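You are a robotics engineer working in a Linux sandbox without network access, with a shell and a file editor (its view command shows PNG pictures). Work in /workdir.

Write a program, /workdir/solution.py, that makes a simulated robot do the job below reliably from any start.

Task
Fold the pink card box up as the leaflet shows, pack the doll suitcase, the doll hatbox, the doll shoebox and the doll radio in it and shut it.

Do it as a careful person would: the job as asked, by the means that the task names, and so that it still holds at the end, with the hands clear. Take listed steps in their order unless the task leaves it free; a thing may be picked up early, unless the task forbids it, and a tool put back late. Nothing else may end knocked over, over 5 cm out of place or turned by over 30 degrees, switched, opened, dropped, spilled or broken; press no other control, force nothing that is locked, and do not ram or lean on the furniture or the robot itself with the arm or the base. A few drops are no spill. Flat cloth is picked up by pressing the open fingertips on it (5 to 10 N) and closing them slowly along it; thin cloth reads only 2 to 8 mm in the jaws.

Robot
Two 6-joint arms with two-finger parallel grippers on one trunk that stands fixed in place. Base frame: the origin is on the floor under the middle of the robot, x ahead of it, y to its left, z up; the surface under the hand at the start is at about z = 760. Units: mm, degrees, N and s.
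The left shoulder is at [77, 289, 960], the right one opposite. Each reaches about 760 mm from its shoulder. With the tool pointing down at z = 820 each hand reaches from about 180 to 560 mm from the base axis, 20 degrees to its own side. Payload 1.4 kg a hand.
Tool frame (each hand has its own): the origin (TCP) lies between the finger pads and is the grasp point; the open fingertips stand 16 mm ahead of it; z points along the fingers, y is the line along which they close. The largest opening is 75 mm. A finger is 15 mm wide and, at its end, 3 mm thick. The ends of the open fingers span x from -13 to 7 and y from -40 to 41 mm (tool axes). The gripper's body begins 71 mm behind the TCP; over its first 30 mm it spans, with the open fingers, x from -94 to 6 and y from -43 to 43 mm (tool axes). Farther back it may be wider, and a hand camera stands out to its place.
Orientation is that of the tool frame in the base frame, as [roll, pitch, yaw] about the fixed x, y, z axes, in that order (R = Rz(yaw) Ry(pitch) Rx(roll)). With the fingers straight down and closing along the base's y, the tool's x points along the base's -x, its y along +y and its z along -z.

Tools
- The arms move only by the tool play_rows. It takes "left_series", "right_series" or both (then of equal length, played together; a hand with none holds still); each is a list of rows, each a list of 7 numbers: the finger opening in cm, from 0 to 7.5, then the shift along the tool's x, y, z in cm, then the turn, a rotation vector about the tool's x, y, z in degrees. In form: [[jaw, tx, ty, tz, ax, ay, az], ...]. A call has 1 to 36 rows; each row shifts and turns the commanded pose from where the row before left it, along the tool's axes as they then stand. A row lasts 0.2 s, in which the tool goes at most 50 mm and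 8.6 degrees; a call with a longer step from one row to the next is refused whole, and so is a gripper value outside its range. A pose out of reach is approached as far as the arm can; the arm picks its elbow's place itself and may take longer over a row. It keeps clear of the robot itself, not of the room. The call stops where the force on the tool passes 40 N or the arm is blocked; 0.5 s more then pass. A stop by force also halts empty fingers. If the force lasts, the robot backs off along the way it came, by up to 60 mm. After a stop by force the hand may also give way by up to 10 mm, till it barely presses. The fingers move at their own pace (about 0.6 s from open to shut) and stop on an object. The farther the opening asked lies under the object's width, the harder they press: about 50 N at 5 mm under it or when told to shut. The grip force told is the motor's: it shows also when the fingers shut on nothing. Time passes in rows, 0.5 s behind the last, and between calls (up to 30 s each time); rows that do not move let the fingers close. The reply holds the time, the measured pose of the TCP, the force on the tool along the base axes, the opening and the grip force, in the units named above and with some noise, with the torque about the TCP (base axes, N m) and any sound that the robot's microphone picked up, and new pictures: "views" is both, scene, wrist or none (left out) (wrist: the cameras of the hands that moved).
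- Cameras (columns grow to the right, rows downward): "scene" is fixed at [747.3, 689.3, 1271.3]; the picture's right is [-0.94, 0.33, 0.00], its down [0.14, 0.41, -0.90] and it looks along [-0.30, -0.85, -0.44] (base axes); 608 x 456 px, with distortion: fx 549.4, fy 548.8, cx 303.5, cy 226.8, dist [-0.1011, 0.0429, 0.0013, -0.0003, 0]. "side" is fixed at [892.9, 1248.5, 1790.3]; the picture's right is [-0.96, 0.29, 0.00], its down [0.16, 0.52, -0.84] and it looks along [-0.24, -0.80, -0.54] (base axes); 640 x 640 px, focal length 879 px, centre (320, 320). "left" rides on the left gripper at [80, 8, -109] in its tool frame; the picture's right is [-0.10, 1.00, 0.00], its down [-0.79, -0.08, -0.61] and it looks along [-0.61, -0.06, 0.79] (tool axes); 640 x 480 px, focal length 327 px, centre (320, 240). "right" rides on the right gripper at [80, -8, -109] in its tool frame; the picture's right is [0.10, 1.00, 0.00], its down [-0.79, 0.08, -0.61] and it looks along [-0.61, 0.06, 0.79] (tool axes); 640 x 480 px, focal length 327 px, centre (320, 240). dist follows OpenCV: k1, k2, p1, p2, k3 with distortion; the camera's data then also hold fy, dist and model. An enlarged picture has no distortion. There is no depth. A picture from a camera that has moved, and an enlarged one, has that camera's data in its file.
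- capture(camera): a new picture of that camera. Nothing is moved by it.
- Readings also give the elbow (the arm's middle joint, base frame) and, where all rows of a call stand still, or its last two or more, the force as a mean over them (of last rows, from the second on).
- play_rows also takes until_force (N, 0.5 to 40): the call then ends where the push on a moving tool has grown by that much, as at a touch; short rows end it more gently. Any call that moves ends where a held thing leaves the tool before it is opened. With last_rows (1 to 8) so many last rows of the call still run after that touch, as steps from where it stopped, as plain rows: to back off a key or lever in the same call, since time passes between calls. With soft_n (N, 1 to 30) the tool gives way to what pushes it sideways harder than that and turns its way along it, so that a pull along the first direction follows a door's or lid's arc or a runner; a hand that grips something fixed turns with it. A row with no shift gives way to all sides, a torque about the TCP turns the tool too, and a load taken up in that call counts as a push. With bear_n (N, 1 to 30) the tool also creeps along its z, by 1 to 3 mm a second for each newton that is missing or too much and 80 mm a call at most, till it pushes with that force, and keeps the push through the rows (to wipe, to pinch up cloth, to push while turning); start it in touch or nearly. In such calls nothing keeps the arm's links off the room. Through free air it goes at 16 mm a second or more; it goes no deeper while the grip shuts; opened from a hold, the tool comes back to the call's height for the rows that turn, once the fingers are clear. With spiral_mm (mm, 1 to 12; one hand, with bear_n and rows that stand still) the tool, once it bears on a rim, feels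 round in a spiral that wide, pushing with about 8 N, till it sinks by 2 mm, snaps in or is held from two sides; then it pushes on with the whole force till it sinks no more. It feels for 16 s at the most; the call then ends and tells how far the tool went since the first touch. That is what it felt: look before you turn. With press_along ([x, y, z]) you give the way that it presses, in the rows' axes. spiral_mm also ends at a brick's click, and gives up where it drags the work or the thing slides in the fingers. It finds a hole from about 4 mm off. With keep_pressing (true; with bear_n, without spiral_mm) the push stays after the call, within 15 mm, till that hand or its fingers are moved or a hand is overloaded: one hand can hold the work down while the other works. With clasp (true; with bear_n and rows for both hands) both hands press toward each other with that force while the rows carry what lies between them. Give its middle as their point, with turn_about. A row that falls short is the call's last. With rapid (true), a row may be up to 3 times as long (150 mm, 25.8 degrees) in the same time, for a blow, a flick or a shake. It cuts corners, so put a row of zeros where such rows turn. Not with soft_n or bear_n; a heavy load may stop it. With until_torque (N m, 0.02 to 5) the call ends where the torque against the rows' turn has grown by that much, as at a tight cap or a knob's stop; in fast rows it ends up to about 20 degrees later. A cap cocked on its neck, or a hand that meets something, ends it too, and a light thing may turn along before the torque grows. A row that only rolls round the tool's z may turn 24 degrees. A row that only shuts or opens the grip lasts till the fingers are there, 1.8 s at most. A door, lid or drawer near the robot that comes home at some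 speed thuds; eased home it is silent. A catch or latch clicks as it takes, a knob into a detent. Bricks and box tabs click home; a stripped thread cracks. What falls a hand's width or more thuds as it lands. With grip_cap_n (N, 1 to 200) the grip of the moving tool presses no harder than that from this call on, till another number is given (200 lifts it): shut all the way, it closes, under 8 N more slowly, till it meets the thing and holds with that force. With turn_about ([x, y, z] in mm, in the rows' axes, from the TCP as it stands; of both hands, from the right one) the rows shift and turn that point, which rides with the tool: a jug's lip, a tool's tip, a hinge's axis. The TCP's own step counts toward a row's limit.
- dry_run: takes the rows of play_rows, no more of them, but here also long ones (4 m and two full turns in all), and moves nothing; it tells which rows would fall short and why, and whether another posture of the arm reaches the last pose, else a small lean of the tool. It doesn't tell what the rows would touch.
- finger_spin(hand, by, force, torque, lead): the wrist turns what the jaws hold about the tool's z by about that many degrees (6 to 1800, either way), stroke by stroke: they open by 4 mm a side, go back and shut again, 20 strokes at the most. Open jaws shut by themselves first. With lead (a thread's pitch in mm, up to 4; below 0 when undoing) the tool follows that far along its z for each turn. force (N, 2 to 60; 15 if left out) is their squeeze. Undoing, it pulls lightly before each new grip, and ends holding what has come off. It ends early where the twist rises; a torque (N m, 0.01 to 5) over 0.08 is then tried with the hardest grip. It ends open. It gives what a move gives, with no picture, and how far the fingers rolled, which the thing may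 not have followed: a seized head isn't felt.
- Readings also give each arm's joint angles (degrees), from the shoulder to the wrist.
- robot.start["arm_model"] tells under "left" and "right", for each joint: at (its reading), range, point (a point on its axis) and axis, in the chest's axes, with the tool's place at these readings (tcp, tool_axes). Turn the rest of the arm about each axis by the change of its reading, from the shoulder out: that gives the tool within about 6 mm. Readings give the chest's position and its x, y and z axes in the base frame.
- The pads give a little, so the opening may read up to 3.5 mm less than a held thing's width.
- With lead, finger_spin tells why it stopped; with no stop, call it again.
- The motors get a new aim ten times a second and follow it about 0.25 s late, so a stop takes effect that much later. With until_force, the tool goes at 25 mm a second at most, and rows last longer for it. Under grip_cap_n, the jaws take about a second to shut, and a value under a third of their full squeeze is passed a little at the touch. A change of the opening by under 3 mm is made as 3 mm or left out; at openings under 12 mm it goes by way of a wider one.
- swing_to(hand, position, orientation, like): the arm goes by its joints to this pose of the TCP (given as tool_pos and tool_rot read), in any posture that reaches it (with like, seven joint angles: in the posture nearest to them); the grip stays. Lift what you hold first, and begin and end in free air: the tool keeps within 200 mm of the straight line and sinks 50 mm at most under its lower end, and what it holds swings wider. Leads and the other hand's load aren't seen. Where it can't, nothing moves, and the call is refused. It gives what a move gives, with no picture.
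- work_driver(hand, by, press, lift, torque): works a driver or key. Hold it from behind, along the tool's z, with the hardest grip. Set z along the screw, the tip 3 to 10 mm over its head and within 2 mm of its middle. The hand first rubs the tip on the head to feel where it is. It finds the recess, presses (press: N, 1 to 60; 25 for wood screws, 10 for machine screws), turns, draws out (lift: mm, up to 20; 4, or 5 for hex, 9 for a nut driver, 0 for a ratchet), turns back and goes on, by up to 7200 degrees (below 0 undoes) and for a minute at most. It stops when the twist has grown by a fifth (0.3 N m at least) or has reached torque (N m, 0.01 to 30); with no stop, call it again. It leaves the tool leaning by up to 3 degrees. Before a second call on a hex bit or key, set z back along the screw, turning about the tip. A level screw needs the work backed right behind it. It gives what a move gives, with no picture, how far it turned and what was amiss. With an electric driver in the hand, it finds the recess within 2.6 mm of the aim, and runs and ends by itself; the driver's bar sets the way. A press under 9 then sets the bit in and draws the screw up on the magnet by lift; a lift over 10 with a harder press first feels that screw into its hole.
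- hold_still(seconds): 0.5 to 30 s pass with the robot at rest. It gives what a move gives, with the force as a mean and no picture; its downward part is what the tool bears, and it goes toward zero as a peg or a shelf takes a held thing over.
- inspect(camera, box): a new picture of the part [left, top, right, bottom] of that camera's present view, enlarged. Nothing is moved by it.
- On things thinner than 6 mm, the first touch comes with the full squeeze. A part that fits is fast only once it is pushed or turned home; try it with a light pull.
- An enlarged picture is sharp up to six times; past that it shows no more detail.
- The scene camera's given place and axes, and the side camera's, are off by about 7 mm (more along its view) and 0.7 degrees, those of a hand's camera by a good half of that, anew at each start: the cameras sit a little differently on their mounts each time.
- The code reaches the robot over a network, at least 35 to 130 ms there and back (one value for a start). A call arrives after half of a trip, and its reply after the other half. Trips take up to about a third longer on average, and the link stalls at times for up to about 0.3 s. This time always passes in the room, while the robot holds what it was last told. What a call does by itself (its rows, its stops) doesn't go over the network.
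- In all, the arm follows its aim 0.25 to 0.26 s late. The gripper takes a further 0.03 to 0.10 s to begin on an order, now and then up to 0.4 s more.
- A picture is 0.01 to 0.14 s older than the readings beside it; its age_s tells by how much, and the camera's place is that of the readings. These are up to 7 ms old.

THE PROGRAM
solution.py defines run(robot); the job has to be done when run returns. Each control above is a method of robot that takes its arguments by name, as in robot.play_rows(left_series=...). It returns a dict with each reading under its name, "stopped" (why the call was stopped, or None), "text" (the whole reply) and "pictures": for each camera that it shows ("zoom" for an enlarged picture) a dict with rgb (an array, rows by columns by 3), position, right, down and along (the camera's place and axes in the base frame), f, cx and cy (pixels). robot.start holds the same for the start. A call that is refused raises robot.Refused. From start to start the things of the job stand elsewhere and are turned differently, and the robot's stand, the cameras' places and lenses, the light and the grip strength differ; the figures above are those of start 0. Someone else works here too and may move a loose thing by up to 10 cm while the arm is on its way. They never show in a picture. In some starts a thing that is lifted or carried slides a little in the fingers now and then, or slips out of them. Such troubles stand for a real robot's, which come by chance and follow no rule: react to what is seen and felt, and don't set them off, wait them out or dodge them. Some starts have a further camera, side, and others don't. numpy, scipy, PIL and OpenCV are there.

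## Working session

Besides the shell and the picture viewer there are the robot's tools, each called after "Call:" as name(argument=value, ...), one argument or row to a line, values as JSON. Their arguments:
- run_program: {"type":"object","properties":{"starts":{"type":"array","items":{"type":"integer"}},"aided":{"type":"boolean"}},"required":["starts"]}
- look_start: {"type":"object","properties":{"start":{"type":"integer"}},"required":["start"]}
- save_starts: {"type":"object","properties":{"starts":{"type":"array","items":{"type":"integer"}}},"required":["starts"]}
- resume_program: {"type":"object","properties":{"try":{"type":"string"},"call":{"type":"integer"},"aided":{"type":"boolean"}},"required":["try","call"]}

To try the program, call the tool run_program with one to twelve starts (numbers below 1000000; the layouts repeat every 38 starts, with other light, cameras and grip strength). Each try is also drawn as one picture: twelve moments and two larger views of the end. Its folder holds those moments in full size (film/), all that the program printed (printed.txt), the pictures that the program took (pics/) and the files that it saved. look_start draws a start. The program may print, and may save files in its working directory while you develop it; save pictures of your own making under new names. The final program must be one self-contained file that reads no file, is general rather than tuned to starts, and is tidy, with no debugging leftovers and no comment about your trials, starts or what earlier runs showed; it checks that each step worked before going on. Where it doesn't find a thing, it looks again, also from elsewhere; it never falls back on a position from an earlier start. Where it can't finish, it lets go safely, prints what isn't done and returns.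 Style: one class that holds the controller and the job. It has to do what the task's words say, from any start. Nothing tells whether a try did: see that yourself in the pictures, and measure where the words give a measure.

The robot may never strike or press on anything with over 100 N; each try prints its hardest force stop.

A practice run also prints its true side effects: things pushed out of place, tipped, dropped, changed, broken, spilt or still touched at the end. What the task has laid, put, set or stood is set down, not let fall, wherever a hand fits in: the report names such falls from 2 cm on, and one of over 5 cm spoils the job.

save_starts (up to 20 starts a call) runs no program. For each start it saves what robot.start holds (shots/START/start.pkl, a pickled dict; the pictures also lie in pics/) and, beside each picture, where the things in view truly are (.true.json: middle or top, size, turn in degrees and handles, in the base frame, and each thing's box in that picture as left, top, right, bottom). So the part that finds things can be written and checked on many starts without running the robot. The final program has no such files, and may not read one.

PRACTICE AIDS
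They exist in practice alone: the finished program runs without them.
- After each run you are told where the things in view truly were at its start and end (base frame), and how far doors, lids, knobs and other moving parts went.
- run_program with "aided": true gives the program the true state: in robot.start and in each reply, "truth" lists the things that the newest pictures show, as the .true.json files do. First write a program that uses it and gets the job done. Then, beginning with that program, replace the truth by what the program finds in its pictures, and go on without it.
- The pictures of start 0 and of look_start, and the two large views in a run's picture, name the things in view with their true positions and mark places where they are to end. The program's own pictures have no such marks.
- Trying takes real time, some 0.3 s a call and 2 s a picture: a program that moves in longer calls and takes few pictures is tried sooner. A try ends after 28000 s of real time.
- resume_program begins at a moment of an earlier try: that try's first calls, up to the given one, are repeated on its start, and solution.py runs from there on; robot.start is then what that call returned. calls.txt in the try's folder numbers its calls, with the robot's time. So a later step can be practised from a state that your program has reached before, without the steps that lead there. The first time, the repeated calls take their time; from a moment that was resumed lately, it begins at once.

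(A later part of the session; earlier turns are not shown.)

Call:
run_program(
  starts=[433,434,435,436,437,438,439,440],
)

```text
start 433: the program ran to its end; ended at 1638 s after 1274 calls; force stops 0; side effects: none; picture: runs/101_start433/film.png
truly, at the start (base frame, mm): pink card box middle [370.0, -212.0, 761.0], turned -112.0 degrees; doll suitcase middle [651.0, 198.0, 773.0], turned -125.0 degrees; pink card box inside top [371.0, -212.0, 763.0], turned -112.0 degrees; doll hatbox middle [596.0, 124.0, 773.0], turned -129.0 degrees; doll shoebox middle [718.0, 143.0, 773.0], turned -136.0 degrees; doll radio middle [659.0, 72.0, 772.0], turned -123.0 degrees; pink card box front wall middle [281.0, -176.0, 761.0], turned to -0.0 degrees (shut 90.0, open 0.0); pink card box wall top middle [255.0, -166.0, 761.0], turned to -0.0 degrees (shut 90.0, open 0.0); pink card box left front ear middle [324.0, -64.0, 761.0], turned to -0.0 degrees (shut 90.0, open 0.0); pink card box inner wall middle [230.0, -156.0, 761.0], turned to 0.0 degrees (shut 90.0, open 0.0); pink card box left side middle [414.0, -99.0, 761.0], turned to 0.0 degrees (shut 90.0, open 0.0); pink card box right front ear middle [235.0, -288.0, 761.0], turned to -0.0 degrees (shut 90.0, open 0.0); pink card box back wall middle [459.0, -247.0, 761.0], turned to -0.0 degrees (shut 90.0, open 0.0); pink card box right side middle [325.0, -324.0, 761.0], turned to 0.0 degrees (shut 90.0, open 0.0); pink card box left back ear middle [503.0, -135.0, 761.0], turned to 0.0 degrees (shut 90.0, open 0.0); pink card box right back ear middle [414.0, -359.0, 761.0], turned to 0.0 degrees (shut 90.0, open 0.0)
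truly, at the end (base frame, mm): pink card box middle [429.0, -38.0, 761.0], turned 172.0 degrees; doll suitcase middle [377.0, -49.0, 772.0], turned 84.0 degrees; pink card box inside top [428.0, -39.0, 763.0], turned 172.0 degrees; doll hatbox middle [467.0, -72.0, 772.0], turned -175.0 degrees; doll shoebox middle [422.0, -61.0, 772.0], turned -107.0 degrees; doll radio middle [469.0, -18.0, 771.0], turned 179.0 degrees; red dress doll right leg middle [345.0, -474.0, 858.0], turned to 66.0 degrees (shut 0.0, open 90.0); red dress doll right arm middle [353.0, -504.0, 876.0], turned to 45.5 degrees (shut 0.0, open 170.0); red dress doll middle [355.0, -508.0, 858.0], turned -141.0 degrees; red dress doll left leg middle [349.0, -474.0, 837.0], turned to 25.0 degrees (shut 0.0, open 90.0); red dress doll head middle [359.0, -529.0, 870.0], turned to 0.3 degrees (shut 0.0, open 50.0); toy swing middle [353.0, -495.0, 865.0], turned -125.0 degrees; red dress doll left arm middle [339.0, -514.0, 849.0], turned to 44.2 degrees (shut 0.0, open 170.0); swing seat middle [351.0, -483.0, 829.0], turned to 5.1 degrees (shut 0.0, open 45.0); pink card box right back ear middle [351.0, -96.0, 785.0], turned to 90.1 degrees (shut 90.0, open 0.0); doll shoe middle [143.0, -537.0, 773.0], turned -135.0 degrees
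truly, parts that move: pink card box front wall turns from 90 (shut) to 0 (open) degrees: -0 at the start, -0 to 90.8 on the way, 89.4 at the end; pink card box wall top turns from 90 (shut) to 0 (open) degrees: -0 at the start, -0.2 to 96.7 on the way, 85.6 at the end; pink card box left front ear turns from 90 (shut) to 0 (open) degrees: -0 at the start, -78.9 to 172 on the way, 89.6 at the end; pink card box inner wall turns from 90 (shut) to 0 (open) degrees: 0 at the start, 0 to 110 on the way, 93.5 at the end; pink card box left side turns from 90 (shut) to 0 (open) degrees: 0 at the start, 0 to 161.7 on the way, 90.9 at the end; pink card box right front ear turns from 90 (shut) to 0 (open) degrees: -0 at the start, -78.9 to 172 on the way, 89.6 at the end; pink card box back wall turns from 90 (shut) to 0 (open) degrees: -0 at the start, -3.1 to 90.6 on the way, 87.6 at the end; pink card box right side turns from 90 (shut) to 0 (open) degrees: 0 at the start, 0 to 161.8 on the way, 91.5 at the end
the box is folded, packed and shut

start 434: the program ran to its end; ended at 1905 s after 1529 calls; force stops 0; side effects: none; picture: runs/101_start434/film.png
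truly, at the start (base frame, mm): pink card box middle [486.0, -212.0, 761.0], turned -103.0 degrees; doll suitcase middle [535.0, 246.0, 773.0], turned -158.0 degrees; pink card box inside top [487.0, -212.0, 763.0], turned -103.0 degrees; doll hatbox middle [449.0, 215.0, 773.0], turned -162.0 degrees; doll shoebox middle [561.0, 164.0, 773.0], turned -169.0 degrees; doll radio middle [474.0, 137.0, 772.0], turned -156.0 degrees; pink card box inner wall middle [339.0, -179.0, 761.0], turned to -0.0 degrees (shut 90.0, open 0.0); pink card box wall top middle [365.0, -185.0, 761.0], turned to -0.0 degrees (shut 90.0, open 0.0); small white tray middle [505.0, 190.0, 765.0], turned -162.0 degrees; pink card box left front ear middle [417.0, -73.0, 761.0], turned to -0.0 degrees (shut 90.0, open 0.0); pink card box front wall middle [392.0, -191.0, 761.0], turned to -0.0 degrees (shut 90.0, open 0.0); pink card box right front ear middle [364.0, -308.0, 761.0], turned to -0.0 degrees (shut 90.0, open 0.0); pink card box left side middle [512.0, -94.0, 761.0], turned to 0.0 degrees (shut 90.0, open 0.0); pink card box right side middle [459.0, -330.0, 761.0], turned to 0.0 degrees (shut 90.0, open 0.0); doll bed middle [690.0, 170.0, 791.0], turned -90.0 degrees; pink card box left back ear middle [605.0, -115.0, 761.0], turned to 0.0 degrees (shut 90.0, open 0.0)
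truly, at the end (base frame, mm): pink card box middle [436.0, -127.0, 762.0], turned 180.0 degrees; doll suitcase middle [535.0, 246.0, 773.0], turned -158.0 degrees; pink card box inside top [436.0, -129.0, 763.0], turned 180.0 degrees; doll hatbox middle [449.0, 215.0, 773.0], turned -162.0 degrees; doll shoebox middle [561.0, 164.0, 773.0], turned -169.0 degrees; doll radio middle [474.0, 137.0, 772.0], turned -156.0 degrees; pink card box right lid wing middle [324.0, -315.0, 762.0], turned to 0.0 degrees (shut 90.0, open 0.0); pink card box right back ear middle [367.0, -193.0, 785.0], turned to 92.6 degrees (shut 90.0, open 0.0); pink card box lid middle [434.0, -313.0, 762.0], turned to -0.0 degrees (shut 90.0, open 0.0); pink card box lid flap middle [434.0, -399.0, 761.0], turned to 0.0 degrees (shut 90.0, open 0.0); pink card box right side middle [340.0, -126.0, 786.0], turned to 91.9 degrees (shut 90.0, open 0.0); pink card box back wall middle [435.0, -223.0, 762.0], turned to 0.0 degrees (shut 90.0, open 0.0); pink card box left back ear middle [505.0, -194.0, 785.0], turned to 92.8 degrees (shut 90.0, open 0.0); pink card box left lid wing middle [544.0, -317.0, 762.0], turned to 0.5 degrees (shut 90.0, open 0.0); pink card box right front ear middle [370.0, -60.0, 785.0], turned to 94.0 degrees (shut 90.0, open 0.0); pink card box inner wall middle [436.0, -47.0, 817.0], turned to 66.0 degrees (shut 90.0, open 0.0)
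truly, parts that move: pink card box inner wall turns from 90 (shut) to 0 (open) degrees: -0 at the start, -0 to 111.4 on the way, 66 at the end; pink card box wall top turns from 90 (shut) to 0 (open) degrees: -0 at the start, -0 to 98.3 on the way, 35.2 at the end; pink card box left front ear turns from 90 (shut) to 0 (open) degrees: -0 at the start, -76.3 to 172 on the way, 93.1 at the end; pink card box front wall turns from 90 (shut) to 0 (open) degrees: -0 at the start, -0 to 91.3 on the way, 52.1 at the end; pink card box right front ear turns from 90 (shut) to 0 (open) degrees: -0 at the start, -78.9 to 172 on the way, 94 at the end; pink card box left side turns from 90 (shut) to 0 (open) degrees: 0 at the start, 0 to 161.5 on the way, 90.5 at the end; pink card box right side turns from 90 (shut) to 0 (open) degrees: 0 at the start, 0 to 161.6 on the way, 91.9 at the end; pink card box left back ear turns from 90 (shut) to 0 (open) degrees: 0 at the start, -78.9 to 172 on the way, 92.8 at the end
the left arm was stopped: stopped in row 11 (left hand): the arm was blocked (hand on something outside); the commanded pose is now the measured one
the left arm was stopped: stopped in row 11 (left hand): the arm was blocked (hand on something outside); the commanded pose is now the measured one
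the left arm was stopped: stopped in row 12 (left hand): the arm was blocked (hand on something outside); the commanded pose is now the measured one
the box isn't as it was
the box isn't as it was
the box isn't as it was
the front wall did not come right
not done: front wall, wingL ajar, wingR ajar, flap ajar, wingL, wingR, flap, back wall, suitcase, hatbox, shoebox, radio, lid

start 435: the program ran to its end; ended at 1904 s after 1476 calls; force stops 0; side effects: none; picture: runs/101_start435/film.png
truly, at the start (base frame, mm): pink card box middle [260.0, -195.0, 761.0], turned -134.0 degrees; doll suitcase middle [528.0, 33.0, 773.0], turned 80.0 degrees; pink card box inside top [262.0, -196.0, 763.0], turned -134.0 degrees; doll hatbox middle [546.0, 123.0, 773.0], turned 76.0 degrees; doll shoebox middle [444.0, 54.0, 773.0], turned 69.0 degrees; doll radio middle [467.0, 143.0, 772.0], turned 82.0 degrees; pink card box left side middle [345.0, -109.0, 761.0], turned to 0.0 degrees (shut 90.0, open 0.0); pink card box left front ear middle [275.0, -41.0, 761.0], turned to -0.0 degrees (shut 90.0, open 0.0); pink card box left back ear middle [413.0, -176.0, 761.0], turned to 0.0 degrees (shut 90.0, open 0.0); pink card box front wall middle [192.0, -128.0, 761.0], turned to -0.0 degrees (shut 90.0, open 0.0); pink card box back wall middle [329.0, -262.0, 761.0], turned to -0.0 degrees (shut 90.0, open 0.0); pink card box wall top middle [172.0, -109.0, 761.0], turned to -0.0 degrees (shut 90.0, open 0.0); pink card box inner wall middle [153.0, -90.0, 761.0], turned to 0.0 degrees (shut 90.0, open 0.0); pink card box right side middle [176.0, -281.0, 761.0], turned to 0.0 degrees (shut 90.0, open 0.0); pink card box left lid wing middle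 [473.0, -249.0, 761.0], turned to 0.0 degrees (shut 90.0, open 0.0); twist tie middle [510.0, -138.0, 764.0], turned -135.0 degrees
truly, at the end (base frame, mm): pink card box middle [365.0, -81.0, 761.0], turned 161.0 degrees; doll suitcase middle [418.0, -84.0, 772.0], turned 67.0 degrees; pink card box inside top [365.0, -83.0, 763.0], turned 161.0 degrees; doll hatbox middle [328.0, -45.0, 772.0], turned -16.0 degrees; doll shoebox middle [312.0, -101.0, 772.0], turned 153.0 degrees; doll radio middle [332.0, -42.0, 790.0], turned 145.0 degrees; red dress doll right leg middle [239.0, -510.0, 858.0], turned to 66.0 degrees (shut 0.0, open 90.0); red dress doll left leg middle [243.0, -509.0, 837.0], turned to 25.0 degrees (shut 0.0, open 90.0); red dress doll middle [249.0, -544.0, 858.0], turned -141.0 degrees; toy swing middle [247.0, -530.0, 865.0], turned -125.0 degrees; red dress doll head middle [253.0, -564.0, 870.0], turned to 0.3 degrees (shut 0.0, open 50.0); swing seat middle [245.0, -519.0, 829.0], turned to 5.1 degrees (shut 0.0, open 45.0); pink card box back wall middle [342.0, -150.0, 786.0], turned to 87.5 degrees (shut 90.0, open 0.0); pink card box left back ear middle [408.0, -168.0, 785.0], turned to 90.2 degrees (shut 90.0, open 0.0); pink card box right back ear middle [277.0, -123.0, 785.0], turned to 89.8 degrees (shut 90.0, open 0.0); pink card box lid middle [363.0, -88.0, 808.0], turned to 94.0 degrees (shut 90.0, open 0.0)
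truly, parts that move: pink card box left side turns from 90 (shut) to 0 (open) degrees: 0 at the start, 0 to 161.4 on the way, 91.6 at the end; pink card box left front ear turns from 90 (shut) to 0 (open) degrees: -0 at the start, -78.9 to 172 on the way, 89.6 at the end; pink card box left back ear turns from 90 (shut) to 0 (open) degrees: 0 at the start, -78.9 to 172 on the way, 90.2 at the end; pink card box front wall turns from 90 (shut) to 0 (open) degrees: -0 at the start, -0 to 91.3 on the way, 89.5 at the end; pink card box back wall turns from 90 (shut) to 0 (open) degrees: -0 at the start, -2.1 to 90.6 on the way, 87.5 at the end; pink card box wall top turns from 90 (shut) to 0 (open) degrees: -0 at the start, -0 to 97.3 on the way, 81.7 at the end; pink card box inner wall turns from 90 (shut) to 0 (open) degrees: 0 at the start, 0 to 109.4 on the way, 97.4 at the end; pink card box right side turns from 90 (shut) to 0 (open) degrees: 0 at the start, 0 to 150 on the way, 90 at the end
the radio has moved
the box is folded, packed and shut

start 436: the program ran to its end; ended at 1537 s after 1245 calls; force stops 0; side effects: none; picture: runs/101_start436/film.png
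truly, at the start (base frame, mm): pink card box middle [280.0, -192.0, 761.0], turned -135.0 degrees; doll suitcase middle [634.0, 100.0, 773.0], turned 164.0 degrees; pink card box inside top [282.0, -194.0, 763.0], turned -135.0 degrees; doll hatbox middle [547.0, 129.0, 773.0], turned 160.0 degrees; doll shoebox middle [604.0, 20.0, 773.0], turned 153.0 degrees; doll radio middle [518.0, 52.0, 772.0], turned 166.0 degrees; pink card box back wall middle [348.0, -260.0, 761.0], turned to -0.0 degrees (shut 90.0, open 0.0); pink card box left side middle [366.0, -107.0, 761.0], turned to 0.0 degrees (shut 90.0, open 0.0); pink card box left back ear middle [433.0, -174.0, 761.0], turned to 0.0 degrees (shut 90.0, open 0.0); pink card box lid middle [412.0, -324.0, 761.0], turned to -0.0 degrees (shut 90.0, open 0.0); pink card box front wall middle [213.0, -125.0, 761.0], turned to -0.0 degrees (shut 90.0, open 0.0); pink card box left front ear middle [297.0, -38.0, 761.0], turned to -0.0 degrees (shut 90.0, open 0.0); pink card box left lid wing middle [492.0, -248.0, 761.0], turned to 0.0 degrees (shut 90.0, open 0.0); pink card box right side middle [195.0, -278.0, 761.0], turned to 0.0 degrees (shut 90.0, open 0.0); pink card box right back ear middle [263.0, -345.0, 761.0], turned to 0.0 degrees (shut 90.0, open 0.0); pink card box wall top middle [193.0, -105.0, 761.0], turned to -0.0 degrees (shut 90.0, open 0.0)
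truly, at the end (base frame, mm): pink card box middle [372.0, -116.0, 761.0], turned 175.0 degrees; doll suitcase middle [325.0, -124.0, 772.0], turned 69.0 degrees; pink card box inside top [372.0, -118.0, 763.0], turned 175.0 degrees; doll hatbox middle [426.0, -94.0, 772.0], turned 159.0 degrees; doll shoebox middle [428.0, -152.0, 772.0], turned 98.0 degrees; doll radio middle [383.0, -131.0, 771.0], turned 95.0 degrees; red dress doll right leg middle [274.0, -545.0, 858.0], turned to 66.0 degrees (shut 0.0, open 90.0); red dress doll left leg middle [278.0, -544.0, 837.0], turned to 25.0 degrees (shut 0.0, open 90.0); red dress doll middle [284.0, -579.0, 858.0], turned -141.0 degrees; toy swing middle [282.0, -565.0, 865.0], turned -125.0 degrees; red dress doll head middle [288.0, -599.0, 870.0], turned to 0.3 degrees (shut 0.0, open 50.0); swing seat middle [280.0, -554.0, 829.0], turned to 5.1 degrees (shut 0.0, open 45.0); pink card box right back ear middle [298.0, -178.0, 785.0], turned to 89.9 degrees (shut 90.0, open 0.0); pink card box back wall middle [366.0, -189.0, 786.0], turned to 87.5 degrees (shut 90.0, open 0.0); pink card box lid middle [372.0, -123.0, 807.0], turned to 94.4 degrees (shut 90.0, open 0.0); pink card box left back ear middle [435.0, -191.0, 785.0], turned to 89.9 degrees (shut 90.0, open 0.0)
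truly, parts that move: pink card box back wall turns from 90 (shut) to 0 (open) degrees: -0 at the start, -2.2 to 90.6 on the way, 87.5 at the end; pink card box left side turns from 90 (shut) to 0 (open) degrees: 0 at the start, 0 to 161.7 on the way, 91.3 at the end; pink card box left back ear turns from 90 (shut) to 0 (open) degrees: 0 at the start, -78.9 to 172 on the way, 89.9 at the end; pink card box lid turns from 90 (shut) to 0 (open) degrees: -0 at the start, -1 to 94.4 on the way, 94.4 at the end; pink card box front wall turns from 90 (shut) to 0 (open) degrees: -0 at the start, -0 to 90.7 on the way, 89.5 at the end; pink card box left front ear turns from 90 (shut) to 0 (open) degrees: -0 at the start, -78.9 to 172 on the way, 89.6 at the end; pink card box left lid wing turns from 90 (shut) to 0 (open) degrees: 0 at the start, 0 to 172 on the way, 93.5 at the end; pink card box right side turns from 90 (shut) to 0 (open) degrees: 0 at the start, 0 to 161.4 on the way, 91.6 at the end
the box is folded, packed and shut

start 437: the program ran to its end; ended at 1478 s after 961 calls; force stops 1, the hardest at 40 N; side effects: none; picture: runs/101_start437/film.png
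truly, at the start (base frame, mm): pink card box middle [339.0, -216.0, 761.0], turned -120.0 degrees; doll suitcase middle [564.0, 72.0, 773.0], turned -44.0 degrees; pink card box inside top [340.0, -217.0, 763.0], turned -120.0 degrees; doll hatbox middle [628.0, 6.0, 773.0], turned -48.0 degrees; doll shoebox middle [628.0, 129.0, 773.0], turned -55.0 degrees; doll radio middle [689.0, 60.0, 772.0], turned -42.0 degrees; pink card box front wall middle [256.0, -167.0, 761.0], turned to -0.0 degrees (shut 90.0, open 0.0); pink card box back wall middle [421.0, -264.0, 761.0], turned to -0.0 degrees (shut 90.0, open 0.0); pink card box right side middle [278.0, -320.0, 761.0], turned to 0.0 degrees (shut 90.0, open 0.0); pink card box wall top middle [232.0, -154.0, 761.0], turned to -0.0 degrees (shut 90.0, open 0.0); pink card box left side middle [400.0, -111.0, 761.0], turned to 0.0 degrees (shut 90.0, open 0.0); pink card box right front ear middle [194.0, -271.0, 761.0], turned to -0.0 degrees (shut 90.0, open 0.0); pink card box inner wall middle [209.0, -140.0, 761.0], turned to -0.0 degrees (shut 90.0, open 0.0); pink card box right back ear middle [360.0, -368.0, 761.0], turned to 0.0 degrees (shut 90.0, open 0.0); pink card box left front ear middle [315.0, -62.0, 761.0], turned to -0.0 degrees (shut 90.0, open 0.0); pink card box left back ear middle [482.0, -160.0, 761.0], turned to 0.0 degrees (shut 90.0, open 0.0)
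truly, at the end (base frame, mm): pink card box middle [372.0, -186.0, 762.0], turned 152.0 degrees; doll suitcase middle [564.0, 72.0, 773.0], turned -44.0 degrees; pink card box inside top [371.0, -188.0, 763.0], turned 152.0 degrees; doll hatbox middle [628.0, 6.0, 773.0], turned -48.0 degrees; doll shoebox middle [628.0, 129.0, 773.0], turned -55.0 degrees; doll radio middle [689.0, 60.0, 772.0], turned -42.0 degrees; red dress doll right leg middle [345.0, -545.0, 858.0], turned to 66.0 degrees (shut 0.0, open 90.0); red dress doll right arm middle [353.0, -574.0, 876.0], turned to 45.5 degrees (shut 0.0, open 170.0); red dress doll left leg middle [349.0, -544.0, 837.0], turned to 25.0 degrees (shut 0.0, open 90.0); pink card box right back ear middle [280.0, -213.0, 785.0], turned to 93.5 degrees (shut 90.0, open 0.0); pink card box lid middle [285.0, -351.0, 762.0], turned to -0.0 degrees (shut 90.0, open 0.0); pink card box left back ear middle [402.0, -278.0, 785.0], turned to 91.9 degrees (shut 90.0, open 0.0); red dress doll middle [355.0, -579.0, 858.0], turned -141.0 degrees; toy swing middle [353.0, -565.0, 865.0], turned -125.0 degrees; pink card box back wall middle [327.0, -271.0, 762.0], turned to 0.0 degrees (shut 90.0, open 0.0); swing seat middle [351.0, -554.0, 829.0], turned to 5.1 degrees (shut 0.0, open 45.0)
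truly, parts that move: pink card box front wall turns from 90 (shut) to 0 (open) degrees: -0 at the start, -16.3 to 94.4 on the way, 89.4 at the end; pink card box back wall turns from 90 (shut) to 0 (open) degrees: -0 at the start, -1 to 4.1 on the way, 0 at the end; pink card box right side turns from 90 (shut) to 0 (open) degrees: 0 at the start, 0 to 161.6 on the way, 90.5 at the end; pink card box wall top turns from 90 (shut) to 0 (open) degrees: -0 at the start, -0 to 157.9 on the way, 83.8 at the end; pink card box left side turns from 90 (shut) to 0 (open) degrees: 0 at the start, 0 to 161.5 on the way, 91.4 at the end; pink card box right front ear turns from 90 (shut) to 0 (open) degrees: -0 at the start, -78.9 to 172 on the way, 89.6 at the end; pink card box inner wall turns from 90 (shut) to 0 (open) degrees: -0 at the start, -0 to 109.5 on the way, 95.3 at the end; pink card box right back ear turns from 90 (shut) to 0 (open) degrees: 0 at the start, -78.9 to 172 on the way, 93.5 at the end
the box isn't as it was
the box isn't as it was
no hand can slide the box on
no hand can slide the box on
no hand can slide the box on
no hand can slide the box on
no hand can slide the box on
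no hand can slide the box on
no hand can slide the box on
no hand can slide the box on
no hand can slide the box on
no hand can slide the box on
no hand can slide the box on
no hand can slide the box on
no hand can slide the box on
no hand can slide the box on
no hand can slide the box on
no hand can slide the box on
too much goes wrong
not done: wingL ajar, wingR ajar, flap ajar, wingL, wingR, flap, back wall, suitcase, hatbox, shoebox, radio, lid

start 438: the program ran to its end; ended at 1506 s after 1255 calls; force stops 0; side effects: none; picture: runs/101_start438/film.png
truly, at the start (base frame, mm): pink card box middle [492.0, -173.0, 761.0], turned -115.0 degrees; doll suitcase middle [424.0, 80.0, 773.0], turned 13.0 degrees; pink card box inside top [493.0, -173.0, 763.0], turned -115.0 degrees; doll hatbox middle [514.0, 99.0, 773.0], turned 9.0 degrees; doll shoebox middle [410.0, 165.0, 773.0], turned 2.0 degrees; doll radio middle [501.0, 180.0, 772.0], turned 15.0 degrees; pink card box inner wall middle [356.0, -108.0, 761.0], turned to -0.0 degrees (shut 90.0, open 0.0); pink card box wall top middle [380.0, -120.0, 761.0], turned to -0.0 degrees (shut 90.0, open 0.0); pink card box front wall middle [405.0, -132.0, 761.0], turned to -0.0 degrees (shut 90.0, open 0.0); pink card box right front ear middle [352.0, -240.0, 761.0], turned to -0.0 degrees (shut 90.0, open 0.0); pink card box left front ear middle [455.0, -22.0, 761.0], turned to -0.0 degrees (shut 90.0, open 0.0); small white tray middle [462.0, 132.0, 765.0], turned 9.0 degrees; pink card box right side middle [440.0, -282.0, 761.0], turned to 0.0 degrees (shut 90.0, open 0.0); pink card box left side middle [543.0, -64.0, 761.0], turned to 0.0 degrees (shut 90.0, open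 0.0); pink card box back wall middle [578.0, -214.0, 761.0], turned to -0.0 degrees (shut 90.0, open 0.0); pink card box right back ear middle [526.0, -322.0, 761.0], turned to 0.0 degrees (shut 90.0, open 0.0)
truly, at the end (base frame, mm): pink card box middle [456.0, -86.0, 761.0], turned -165.0 degrees; doll suitcase middle [404.0, -86.0, 772.0], turned 121.0 degrees; pink card box inside top [456.0, -87.0, 763.0], turned -165.0 degrees; doll hatbox middle [511.0, -97.0, 772.0], turned -115.0 degrees; doll shoebox middle [486.0, -56.0, 772.0], turned 7.0 degrees; doll radio middle [402.0, -88.0, 789.0], turned -67.0 degrees; pink card box right back ear middle [407.0, -169.0, 785.0], turned to 89.6 degrees (shut 90.0, open 0.0); pink card box right lid wing middle [370.0, -113.0, 790.0], turned to 95.5 degrees (shut 90.0, open 0.0); pink card box right side middle [363.0, -110.0, 786.0], turned to 91.5 degrees (shut 90.0, open 0.0); pink card box back wall middle [474.0, -156.0, 786.0], turned to 87.4 degrees (shut 90.0, open 0.0); pink card box lid middle [458.0, -92.0, 808.0], turned to 93.4 degrees (shut 90.0, open 0.0); small white tray middle [464.0, 142.0, 765.0], turned 7.0 degrees
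truly, parts that move: pink card box inner wall turns from 90 (shut) to 0 (open) degrees: -0 at the start, -0 to 109.7 on the way, 100 at the end; pink card box wall top turns from 90 (shut) to 0 (open) degrees: -0 at the start, -0 to 98.1 on the way, 79 at the end; pink card box front wall turns from 90 (shut) to 0 (open) degrees: -0 at the start, -0 to 90.7 on the way, 89.5 at the end; pink card box right front ear turns from 90 (shut) to 0 (open) degrees: -0 at the start, -78.9 to 172 on the way, 89.6 at the end; pink card box left front ear turns from 90 (shut) to 0 (open) degrees: -0 at the start, -78.9 to 172 on the way, 89.6 at the end; pink card box right side turns from 90 (shut) to 0 (open) degrees: 0 at the start, 0 to 161.8 on the way, 91.5 at the end; pink card box left side turns from 90 (shut) to 0 (open) degrees: 0 at the start, 0 to 161.5 on the way, 91.5 at the end; pink card box back wall turns from 90 (shut) to 0 (open) degrees: -0 at the start, -1 to 90.6 on the way, 87.4 at the end
the left arm would fall short: row 7 (row 7: the arm would meet the other arm; short by 5.0 mm and 1.0 degrees; no clear posture reaches the last pose from here; it does with the tool turned by [4.0, -12.0, 9.0] degrees about the base axes)
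the box is folded, packed and shut

start 439: the program ran to its end; ended at 2119 s after 1711 calls; force stops 1, the hardest at 54 N; side effects: none; picture: runs/101_start439/film.png
truly, at the start (base frame, mm): pink card box middle [314.0, -246.0, 761.0], turned -159.0 degrees; doll suitcase middle [469.0, 117.0, 773.0], turned -125.0 degrees; pink card box inside top [315.0, -247.0, 763.0], turned -159.0 degrees; doll hatbox middle [414.0, 43.0, 773.0], turned -129.0 degrees; doll shoebox middle [536.0, 63.0, 773.0], turned -136.0 degrees; doll radio middle [478.0, -8.0, 772.0], turned -123.0 degrees; pink card box front wall middle [280.0, -156.0, 761.0], turned to -0.0 degrees (shut 90.0, open 0.0); pink card box left side middle [427.0, -202.0, 761.0], turned to 0.0 degrees (shut 90.0, open 0.0); pink card box left front ear middle [392.0, -111.0, 761.0], turned to -0.0 degrees (shut 90.0, open 0.0); pink card box wall top middle [270.0, -130.0, 761.0], turned to -0.0 degrees (shut 90.0, open 0.0); pink card box inner wall middle [261.0, -105.0, 761.0], turned to 0.0 degrees (shut 90.0, open 0.0); pink card box back wall middle [349.0, -335.0, 761.0], turned to -0.0 degrees (shut 90.0, open 0.0); pink card box left back ear middle [461.0, -291.0, 761.0], turned to 0.0 degrees (shut 90.0, open 0.0); twist tie middle [510.0, -209.0, 764.0], turned -135.0 degrees; pink card box right side middle [202.0, -289.0, 761.0], turned to 0.0 degrees (shut 90.0, open 0.0); pink card box right front ear middle [167.0, -198.0, 761.0], turned to -0.0 degrees (shut 90.0, open 0.0)
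truly, at the end (base frame, mm): pink card box middle [297.0, -154.0, 761.0], turned 5.0 degrees; doll suitcase middle [254.0, -163.0, 772.0], turned 84.0 degrees; pink card box inside top [297.0, -152.0, 763.0], turned 5.0 degrees; doll hatbox middle [355.0, -180.0, 772.0], turned -126.0 degrees; doll shoebox middle [369.0, -133.0, 772.0], turned -91.0 degrees; doll radio middle [311.0, -126.0, 771.0], turned 95.0 degrees; pink card box wall top middle [303.0, -222.0, 810.0], turned to 83.3 degrees (shut 90.0, open 0.0); pink card box front wall middle [303.0, -226.0, 786.0], turned to 89.4 degrees (shut 90.0, open 0.0); pink card box inner wall middle [302.0, -219.0, 787.0], turned to 95.8 degrees (shut 90.0, open 0.0); pink card box left front ear middle [236.0, -228.0, 785.0], turned to 89.6 degrees (shut 90.0, open 0.0); pink card box lid flap middle [302.0, -214.0, 783.0], turned to 84.4 degrees (shut 90.0, open 0.0); red dress doll right leg middle [239.0, -580.0, 858.0], turned to 66.0 degrees (shut 0.0, open 90.0); pink card box right front ear middle [369.0, -217.0, 785.0], turned to 89.6 degrees (shut 90.0, open 0.0); pink card box lid middle [297.0, -147.0, 806.0], turned to 95.2 degrees (shut 90.0, open 0.0); red dress doll left leg middle [243.0, -580.0, 837.0], turned to 25.0 degrees (shut 0.0, open 90.0); red dress doll middle [249.0, -614.0, 858.0], turned -141.0 degrees
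truly, parts that move: pink card box front wall turns from 90 (shut) to 0 (open) degrees: -0 at the start, -0 to 91.3 on the way, 89.4 at the end; pink card box left side turns from 90 (shut) to 0 (open) degrees: 0 at the start, 0 to 161.4 on the way, 91.3 at the end; pink card box left front ear turns from 90 (shut) to 0 (open) degrees: -0 at the start, -78.9 to 172 on the way, 89.6 at the end; pink card box wall top turns from 90 (shut) to 0 (open) degrees: -0 at the start, -0 to 98.3 on the way, 83.3 at the end; pink card box inner wall turns from 90 (shut) to 0 (open) degrees: 0 at the start, 0 to 108.6 on the way, 95.8 at the end; pink card box back wall turns from 90 (shut) to 0 (open) degrees: -0 at the start, -2.3 to 90.7 on the way, 87.6 at the end; pink card box left back ear turns from 90 (shut) to 0 (open) degrees: 0 at the start, -78.9 to 172 on the way, 90.1 at the end; pink card box right side turns from 90 (shut) to 0 (open) degrees: 0 at the start, 0 to 150.8 on the way, 91.4 at the end
the box has no place where the arms reach it
the left arm was stopped: stopped in row 15 (left hand): the force on the tool passed its limit at 54 N (the readings are from after the stop); the commanded pose is now the measured one
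the box is folded, packed and shut

start 440: the program ran to its end; ended at 1583 s after 1231 calls; force stops 0; side effects: none; picture: runs/101_start440/film.png
truly, at the start (base frame, mm): pink card box middle [421.0, -183.0, 761.0], turned -120.0 degrees; doll suitcase middle [630.0, 100.0, 773.0], turned -37.0 degrees; pink card box inside top [422.0, -184.0, 763.0], turned -120.0 degrees; doll hatbox middle [702.0, 43.0, 773.0], turned -41.0 degrees; doll shoebox middle [686.0, 165.0, 773.0], turned -48.0 degrees; doll radio middle [755.0, 105.0, 772.0], turned -35.0 degrees; pink card box wall top middle [314.0, -121.0, 761.0], turned to -0.0 degrees (shut 90.0, open 0.0); pink card box front wall middle [338.0, -135.0, 761.0], turned to -0.0 degrees (shut 90.0, open 0.0); pink card box inner wall middle [291.0, -108.0, 761.0], turned to 0.0 degrees (shut 90.0, open 0.0); pink card box right front ear middle [276.0, -239.0, 761.0], turned to -0.0 degrees (shut 90.0, open 0.0); pink card box right side middle [361.0, -287.0, 761.0], turned to 0.0 degrees (shut 90.0, open 0.0); pink card box left front ear middle [397.0, -30.0, 761.0], turned to -0.0 degrees (shut 90.0, open 0.0); pink card box left side middle [481.0, -78.0, 761.0], turned to 0.0 degrees (shut 90.0, open 0.0); pink card box back wall middle [504.0, -231.0, 761.0], turned to -0.0 degrees (shut 90.0, open 0.0); pink card box right back ear middle [443.0, -335.0, 761.0], turned to 0.0 degrees (shut 90.0, open 0.0); pink card box left back ear middle [564.0, -126.0, 761.0], turned to 0.0 degrees (shut 90.0, open 0.0)
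truly, at the end (base frame, mm): pink card box middle [399.0, -88.0, 761.0], turned -150.0 degrees; doll suitcase middle [447.0, -74.0, 772.0], turned -45.0 degrees; pink card box inside top [400.0, -89.0, 763.0], turned -150.0 degrees; doll hatbox middle [409.0, -116.0, 772.0], turned -49.0 degrees; doll shoebox middle [357.0, -124.0, 772.0], turned -76.0 degrees; doll radio middle [355.0, -119.0, 790.0], turned -68.0 degrees; red dress doll right leg middle [416.0, -474.0, 858.0], turned to 66.0 degrees (shut 0.0, open 90.0); red dress doll right arm middle [423.0, -504.0, 876.0], turned to 45.5 degrees (shut 0.0, open 170.0); red dress doll left leg middle [420.0, -474.0, 837.0], turned to 25.0 degrees (shut 0.0, open 90.0); red dress doll middle [426.0, -508.0, 858.0], turned -141.0 degrees; toy swing middle [424.0, -495.0, 865.0], turned -125.0 degrees; red dress doll head middle [429.0, -529.0, 870.0], turned to 0.3 degrees (shut 0.0, open 50.0); red dress doll left arm middle [410.0, -514.0, 849.0], turned to 44.2 degrees (shut 0.0, open 170.0); swing seat middle [422.0, -483.0, 829.0], turned to 5.1 degrees (shut 0.0, open 45.0); pink card box right back ear middle [374.0, -181.0, 785.0], turned to 89.9 degrees (shut 90.0, open 0.0); pink card box right lid wing middle [323.0, -137.0, 790.0], turned to 94.5 degrees (shut 90.0, open 0.0)
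truly, parts that move: pink card box wall top turns from 90 (shut) to 0 (open) degrees: -0 at the start, -0 to 98.6 on the way, 80.2 at the end; pink card box front wall turns from 90 (shut) to 0 (open) degrees: -0 at the start, -0 to 90.9 on the way, 89.5 at the end; pink card box inner wall turns from 90 (shut) to 0 (open) degrees: 0 at the start, 0 to 109.7 on the way, 98.8 at the end; pink card box right front ear turns from 90 (shut) to 0 (open) degrees: -0 at the start, -78.9 to 172 on the way, 89.8 at the end; pink card box right side turns from 90 (shut) to 0 (open) degrees: 0 at the start, 0 to 161.7 on the way, 91.5 at the end; pink card box left front ear turns from 90 (shut) to 0 (open) degrees: -0 at the start, -78.9 to 172 on the way, 89.6 at the end; pink card box left side turns from 90 (shut) to 0 (open) degrees: 0 at the start, 0 to 161.7 on the way, 91.1 at the end; pink card box back wall turns from 90 (shut) to 0 (open) degrees: -0 at the start, -2.3 to 90.6 on the way, 87.5 at the end
the box is folded, packed and shut
```

```bash
cd /workdir; cat dev/seq.py | head -40; sed -n 376,468p src/c_job.py
```

```text
from util import *
import sys
d=sys.argv[1]; ims=[]
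for n in sys.argv[3:]:
    f=glob.glob(f'/workdir/runs/{d}/pics/{int(n):03d}_*.png')[0]
    im=cv2.resize(np.array(Image.open(f).convert('RGB')),(480,360),interpolation=cv2.INTER_AREA); cv2.putText(im,f.split('/')[-1][:-4],(5,20),0,.7,(255,255,0),2); ims.append(im)
montage(ims,4,sys.argv[2])
        self.look(**{move.name: 90})

    def steer(self, hand, move, keys):
        """Follows some of a move's poses one by one, and learns how much of its forces the card really takes."""
        forces, share = move.forces, 1
        for k in keys:
            self.follow(hand, move.places[k], move.axes[k], move.jaws[k], share * forces[k], step=5)
            (place, axes), (goal, goal_axes) = self.tool(hand), self.tool(hand, self.goal[hand])
            aside, aside_axes = self.tool(hand, self.goal[hand] + self.push(hand, self.goal[hand], forces[k]))
            ahead, given = (forces[k] @ (p + a @ TIP - goal - goal_axes @ TIP) for p, a in ((place, axes), (aside, aside_axes)))
            share = np.clip(share - .8 * ahead / given, .5, 1.7)
            self.trace('share', share)

    def roll_move(self):
        """A move in which one fingertip stands the front wall up and rolls its top and the inner wall over the
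        ears, while the other finger comes down outside the front wall. A wall that has been rolled before is
        stood up by the outer finger. A key holds the inner fingertip's y and z, the opening, the lean, three creases
        and the force along y and z."""
        axes, side, merit = self.upright(-Y, (-3, 3), 25)
        keys, bends = [], (self.angle('top'), self.angle('inner'))
        curl, steep = sum(bends), np.interp(sum(bends), [55, 100], [40, 20])
        slope = np.array([cos(steep), sin(steep)])
        for a in np.linspace(min(self.angle('front') + .5 * curl * (curl < 30), 50), 88, 6):
            force = np.interp(a, [15, 45], [5.5, 2]), np.interp(a, [15, 45, 88], [1.5, .6, 0])
            if curl < 30:
                keys.append((-75.5 - 101.4 * cos(a), max(101.4 * sin(a) - np.interp(a, [40, 88], [13, 22]), 2), 0, 12, a, 0, 0, *force))
            elif curl < 55:
                keys.append((*self.on_panel('inner', -152, 2, front=a)[1:], 0, 12, a, *bends, *force))
            else:
                keys.append((*75 * slope + [-73 - 52 * cos(a), 48 * sin(a) - 5], 75, steep, a, *bends, 4, 0))
        for least, room, lean in ((25, -20, 14), (45, 0, 16), (65, 15, 18), (85, 18, 20), (105, 12, 20), (118, 2, 14)):
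            a = np.clip(curl, least, 118)
            top = min(a - 12, 90)
            _, y, z = self.on_panel('inner', -154.4, 2 * (a < 90), front=90, top=top, inner=a - top)
            keys.append((y, z, max(y + 73 + room, 0) / cos(lean), lean, 90, top, a - top, 5 * max(cos(a), 0), -np.interp(a, [85, 118], [5.5, 8]) * sin(a)))
            if curl >= 55 and least < 80:
                keys[-1] = (*52 * slope + [-73, 44], 52, steep, 90, *bends, 4, 0)
        y, z, *rest = keys[0]
        keys = np.array([(y - 14, z + 35 + 15 * (curl > 30), *rest), (y - 14, z, *rest), *keys, (-39, 22, 34, 4, 90, 90, 48, 2, -8),
                         (-39, 5, 34, 0, 90, 90, 56, 2, -7), (-39, 75, 34, 0, 90, 90, 90, 0, 0)])
        axes = about(X, keys[:, 3]) @ axes[:, None]
        tips = foremost(axes[:, -1], -Z)[:, None] - np.multiply.outer(np.outer(side, keys[:, 2] / 2), Y)
        shift = self.random.uniform(-45, 45, len(axes))
        places = np.c_[0 * keys[:, 0], keys[:, :2]] + np.outer(shift, X)[:, None] - apply(axes, tips)
        return SimpleNamespace(places=places, axes=axes, jaws=keys[:, 2], merit=1.5 * merit - .05 * abs(shift), touch=('table',),
                               shapes=[self.shape(front=a, top=b, inner=c) for a, b, c in keys[:, 4:7]], skip=('front', 'top', 'inner'),
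                               forces=np.c_[0 * keys[:, 0], keys[:, 7:]], seat=places[:, -1] - [0, 11.5, 75], loads={12: -8 * Z, -2: -25 * Z},
                               region=((-70, 25 if curl >= 55 else 5), (70, 60)), press=-22 * Z)

    def roll_front(self, moves, _):
        """Rolls the front wall over the ears and seats its tabs."""
        hand, move = self.arrange(moves)
        if hasattr(move, 'forces'):
            self.follow(hand, move.places[1], move.axes[1], step=7)
            self.follow(hand, move.places[2:8], move.axes[2:8], move.jaws[2:8], move.forces[2:8], step=6)
            self.x[CREASES] = self.angles(front=85)
            self.update(self.snapshots(), ['front'], [])
            if self.angle('front') < 55:
                raise Trouble("the front wall didn't come up")
            self.steer(hand, move, range(8, 13))
            self.follow(hand, move.places[13:16], move.axes[13:16], move.jaws[13:16], move.forces[13:16])
        self.seat_tabs(hand, move.seat)

    def seat_tabs(self, hand, seat):
        """Pinches the inner wall against the front wall and draws it down with a light grip, until its tabs click.
        At the seat the fingertips would stand on the table between the two."""
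        for height in (14, 8, 18, 12):
            self.follow(hand, seat + [0, 8, height])
            self.trace('pinch', self.clamp(hand, 0))
            if self.opening(hand) < 11.3:
                break
            self.clamp(hand, self.opening(hand) + 18)
        for grip in (12, 12, 15, 10):
            if self.clicks > 1 or not 6 < self.clamp(hand, 0) < 13:
                break
            self.clamp(hand, 0, grip)
            with suppress(Stopped):
                self.follow(hand, [self.stay(hand)] * 3, forces=np.outer([-8, -16, -25], Z))
            self.follow(hand, self.stay(hand))
            if self.clicks < 2:
                self.clamp(hand, 15)
                self.lead(hand, [seat + 20 * Z], [0 * Z], TIP)
        self.clamp(hand, self.opening(hand) + 19)
        self.follow(hand, seat + [[0, 2, 16], [0, 0, 70]], step=6)
        self.look(front=55, top=55, inner=62)

    def tab_move(self):
        """A move in which the fingers come down on both sides of the rolled front wall."""
        axes, _, merit = self.upright(-Y, (-3, 3), 30)
        shift = self.random.uniform(-40, 40, len(axes))
        seats = np.outer(shift, X) - 67.5 * Y - apply(axes, foremost(axes, -Z))
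        return SimpleNamespace(places=seats[:, None] + [[0, 8, 80], [0, 8, 6]], axes=axes[:, None], jaws=[36, 36], shapes=[self.shape()] * 2,
                               seat=seats, loads={1: -23 * Z}, merit=merit - .05 * abs(shift), touch=('base',), skip=('front', 'top', 'inner', 'earL', 'earR'))
```

View /workdir/runs/101_start434/film.png

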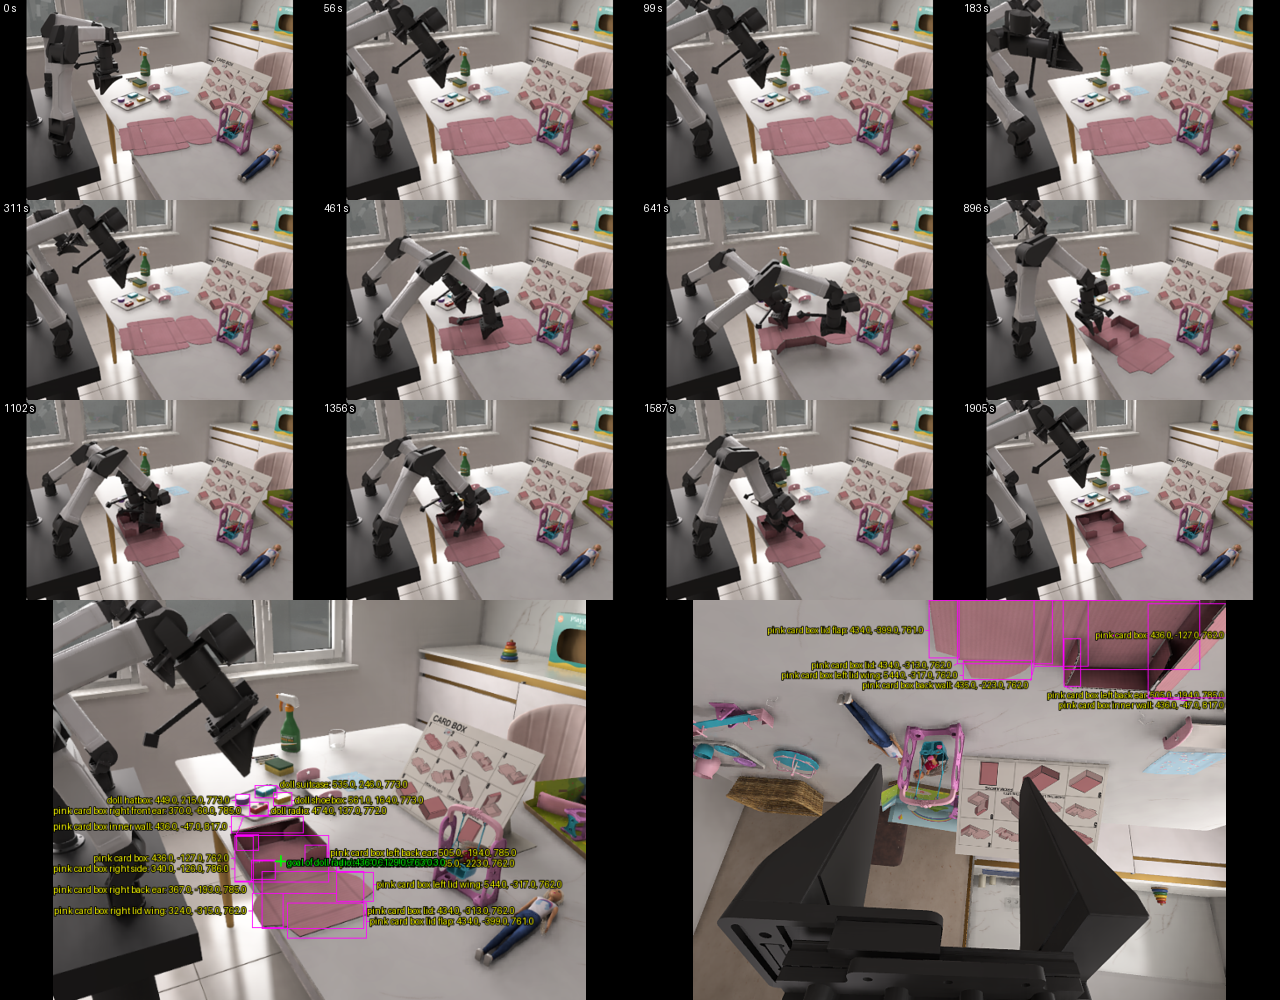

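View /workdir/runs/101_start437/film.png

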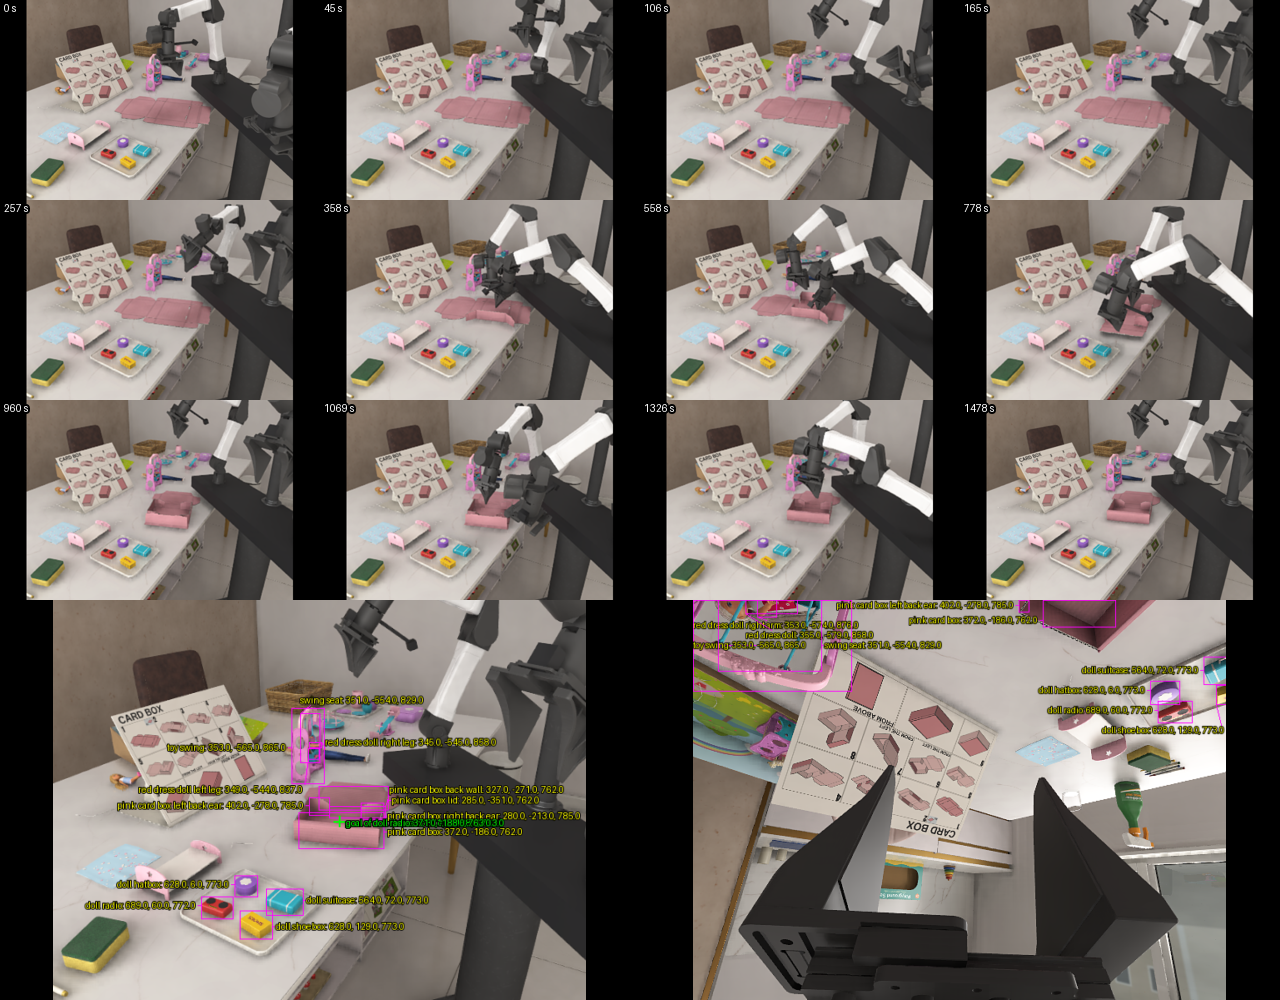

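```bash
cd /workdir; head -c 1500 runs/101_start434/calls.txt; echo; sed -n 700,760p runs/101_start434/calls.txt | cut -c1-260; ls runs/101_start434 | head -20; ls runs/101_start434/pics | wc -l
```

```text
1 1.4 s dry_run
2 3.6 s play_rows
3 3.7 s dry_run
4 6.5 s play_rows
5 6.7 s dry_run
6 12.5 s play_rows
7 12.7 s dry_run
8 18.7 s play_rows
9 18.8 s capture
10 19.6 s dry_run
11 22.6 s play_rows
12 22.7 s capture
13 23.4 s dry_run
14 26.4 s play_rows
15 26.4 s capture
16 27.1 s dry_run
17 30.6 s play_rows
18 30.7 s capture
19 31.5 s dry_run
20 39.2 s play_rows
21 39.3 s dry_run
22 43.1 s play_rows
23 43.1 s capture
24 43.7 s dry_run
25 46.7 s play_rows
26 46.7 s capture
27 47.3 s dry_run
28 49.9 s play_rows
29 49.9 s capture
30 50.5 s dry_run
31 55.5 s play_rows
32 55.8 s dry_run
33 62.0 s play_rows
34 62.0 s capture
35 62.2 s dry_run
36 70.0 s play_rows
37 70.0 s dry_run
38 71.6 s play_rows
39 71.7 s capture
40 72.4 s dry_run
41 74.9 s play_rows
42 75.0 s capture
43 75.7 s dry_run
44 78.6 s play_rows
45 78.7 s capture
46 79.4 s dry_run
47 83.0 s play_rows
48 83.0 s capture
49 83.6 s dry_run
50 87.2 s play_rows
51 87.3 s capture
52 87.9 s dry_run
53 91.5 s play_rows
54 91.5 s capture
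55 91.7 s dry_run
56 99.5 s play_rows
57 99.5 s dry_run
58 101.7 s play_rows
59 101.8 s capture
60 101.9 s capture
61 124.7 s dry_run
62 126.5 s play_rows
63 126.7 s dry_run
64 133.6 s play_rows
65 133.7 s capture
66 134.3 s dry_run
67 136.8 s play_rows
68 136.9 s capture
69 137.4 s dry_run
70 140.6 s play_rows
71 140.7 s capture
72 141.3 s dry_run
73 149.1 s play_rows
74 149.2 s dry_run
75 155.2 s play_rows
76 155.3 s capture
77 155.9 s dry_run
78 159.4 s play_rows
79 159.5 s capture
80 160.2 s d
700 935.8 s dry_run
701 939.0 s play_rows
702 939.0 s inspect
703 939.1 s inspect
704 939.2 s capture
705 939.3 s capture
706 940.4 s dry_run
707 942.4 s play_rows
708 942.5 s dry_run
709 944.6 s play_rows
710 944.7 s dry_run
711 946.6 s play_rows
712 948.0 s play_rows
713 948.1 s dry_run
714 951.2 s play_rows
715 951.3 s dry_run
716 954.3 s play_rows
717 955.5 s play_rows
718 955.5 s dry_run
719 957.3 s play_rows
720 957.4 s dry_run
721 959.9 s play_rows
722 960.0 s inspect
723 960.1 s inspect
724 960.2 s capture
725 960.2 s capture
726 965.5 s dry_run
727 971.1 s play_rows
728 971.2 s dry_run
729 979.0 s play_rows
730 979.0 s dry_run
731 980.8 s play_rows
732 980.9 s inspect
733 980.9 s inspect
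734 981.0 s capture
735 981.1 s capture
736 982.2 s dry_run
737 984.2 s play_rows
738 984.3 s dry_run
739 985.0 s play_rows
740 986.4 s play_rows
741 986.5 s capture
742 986.5 s dry_run
743 987.3 s play_rows
744 987.4 s capture
745 987.5 s dry_run
746 990.2 s play_rows
747 990.3 s capture
748 990.4 s dry_run
749 993.2 s play_rows
750 993.2 s capture
751 993.3 s dry_run
752 994.5 s play_rows
753 994.5 s capture
754 994.6 s dry_run
755 995.4 s play_rows
756 995.5 s dry_run
757 996.2 s play_rows
758 997.4 s play_rows
759 997.5 s dry_run
760 999.2 s play_rows
calls.txt
film
film.png
pics
printed.txt
solution.py
810
```

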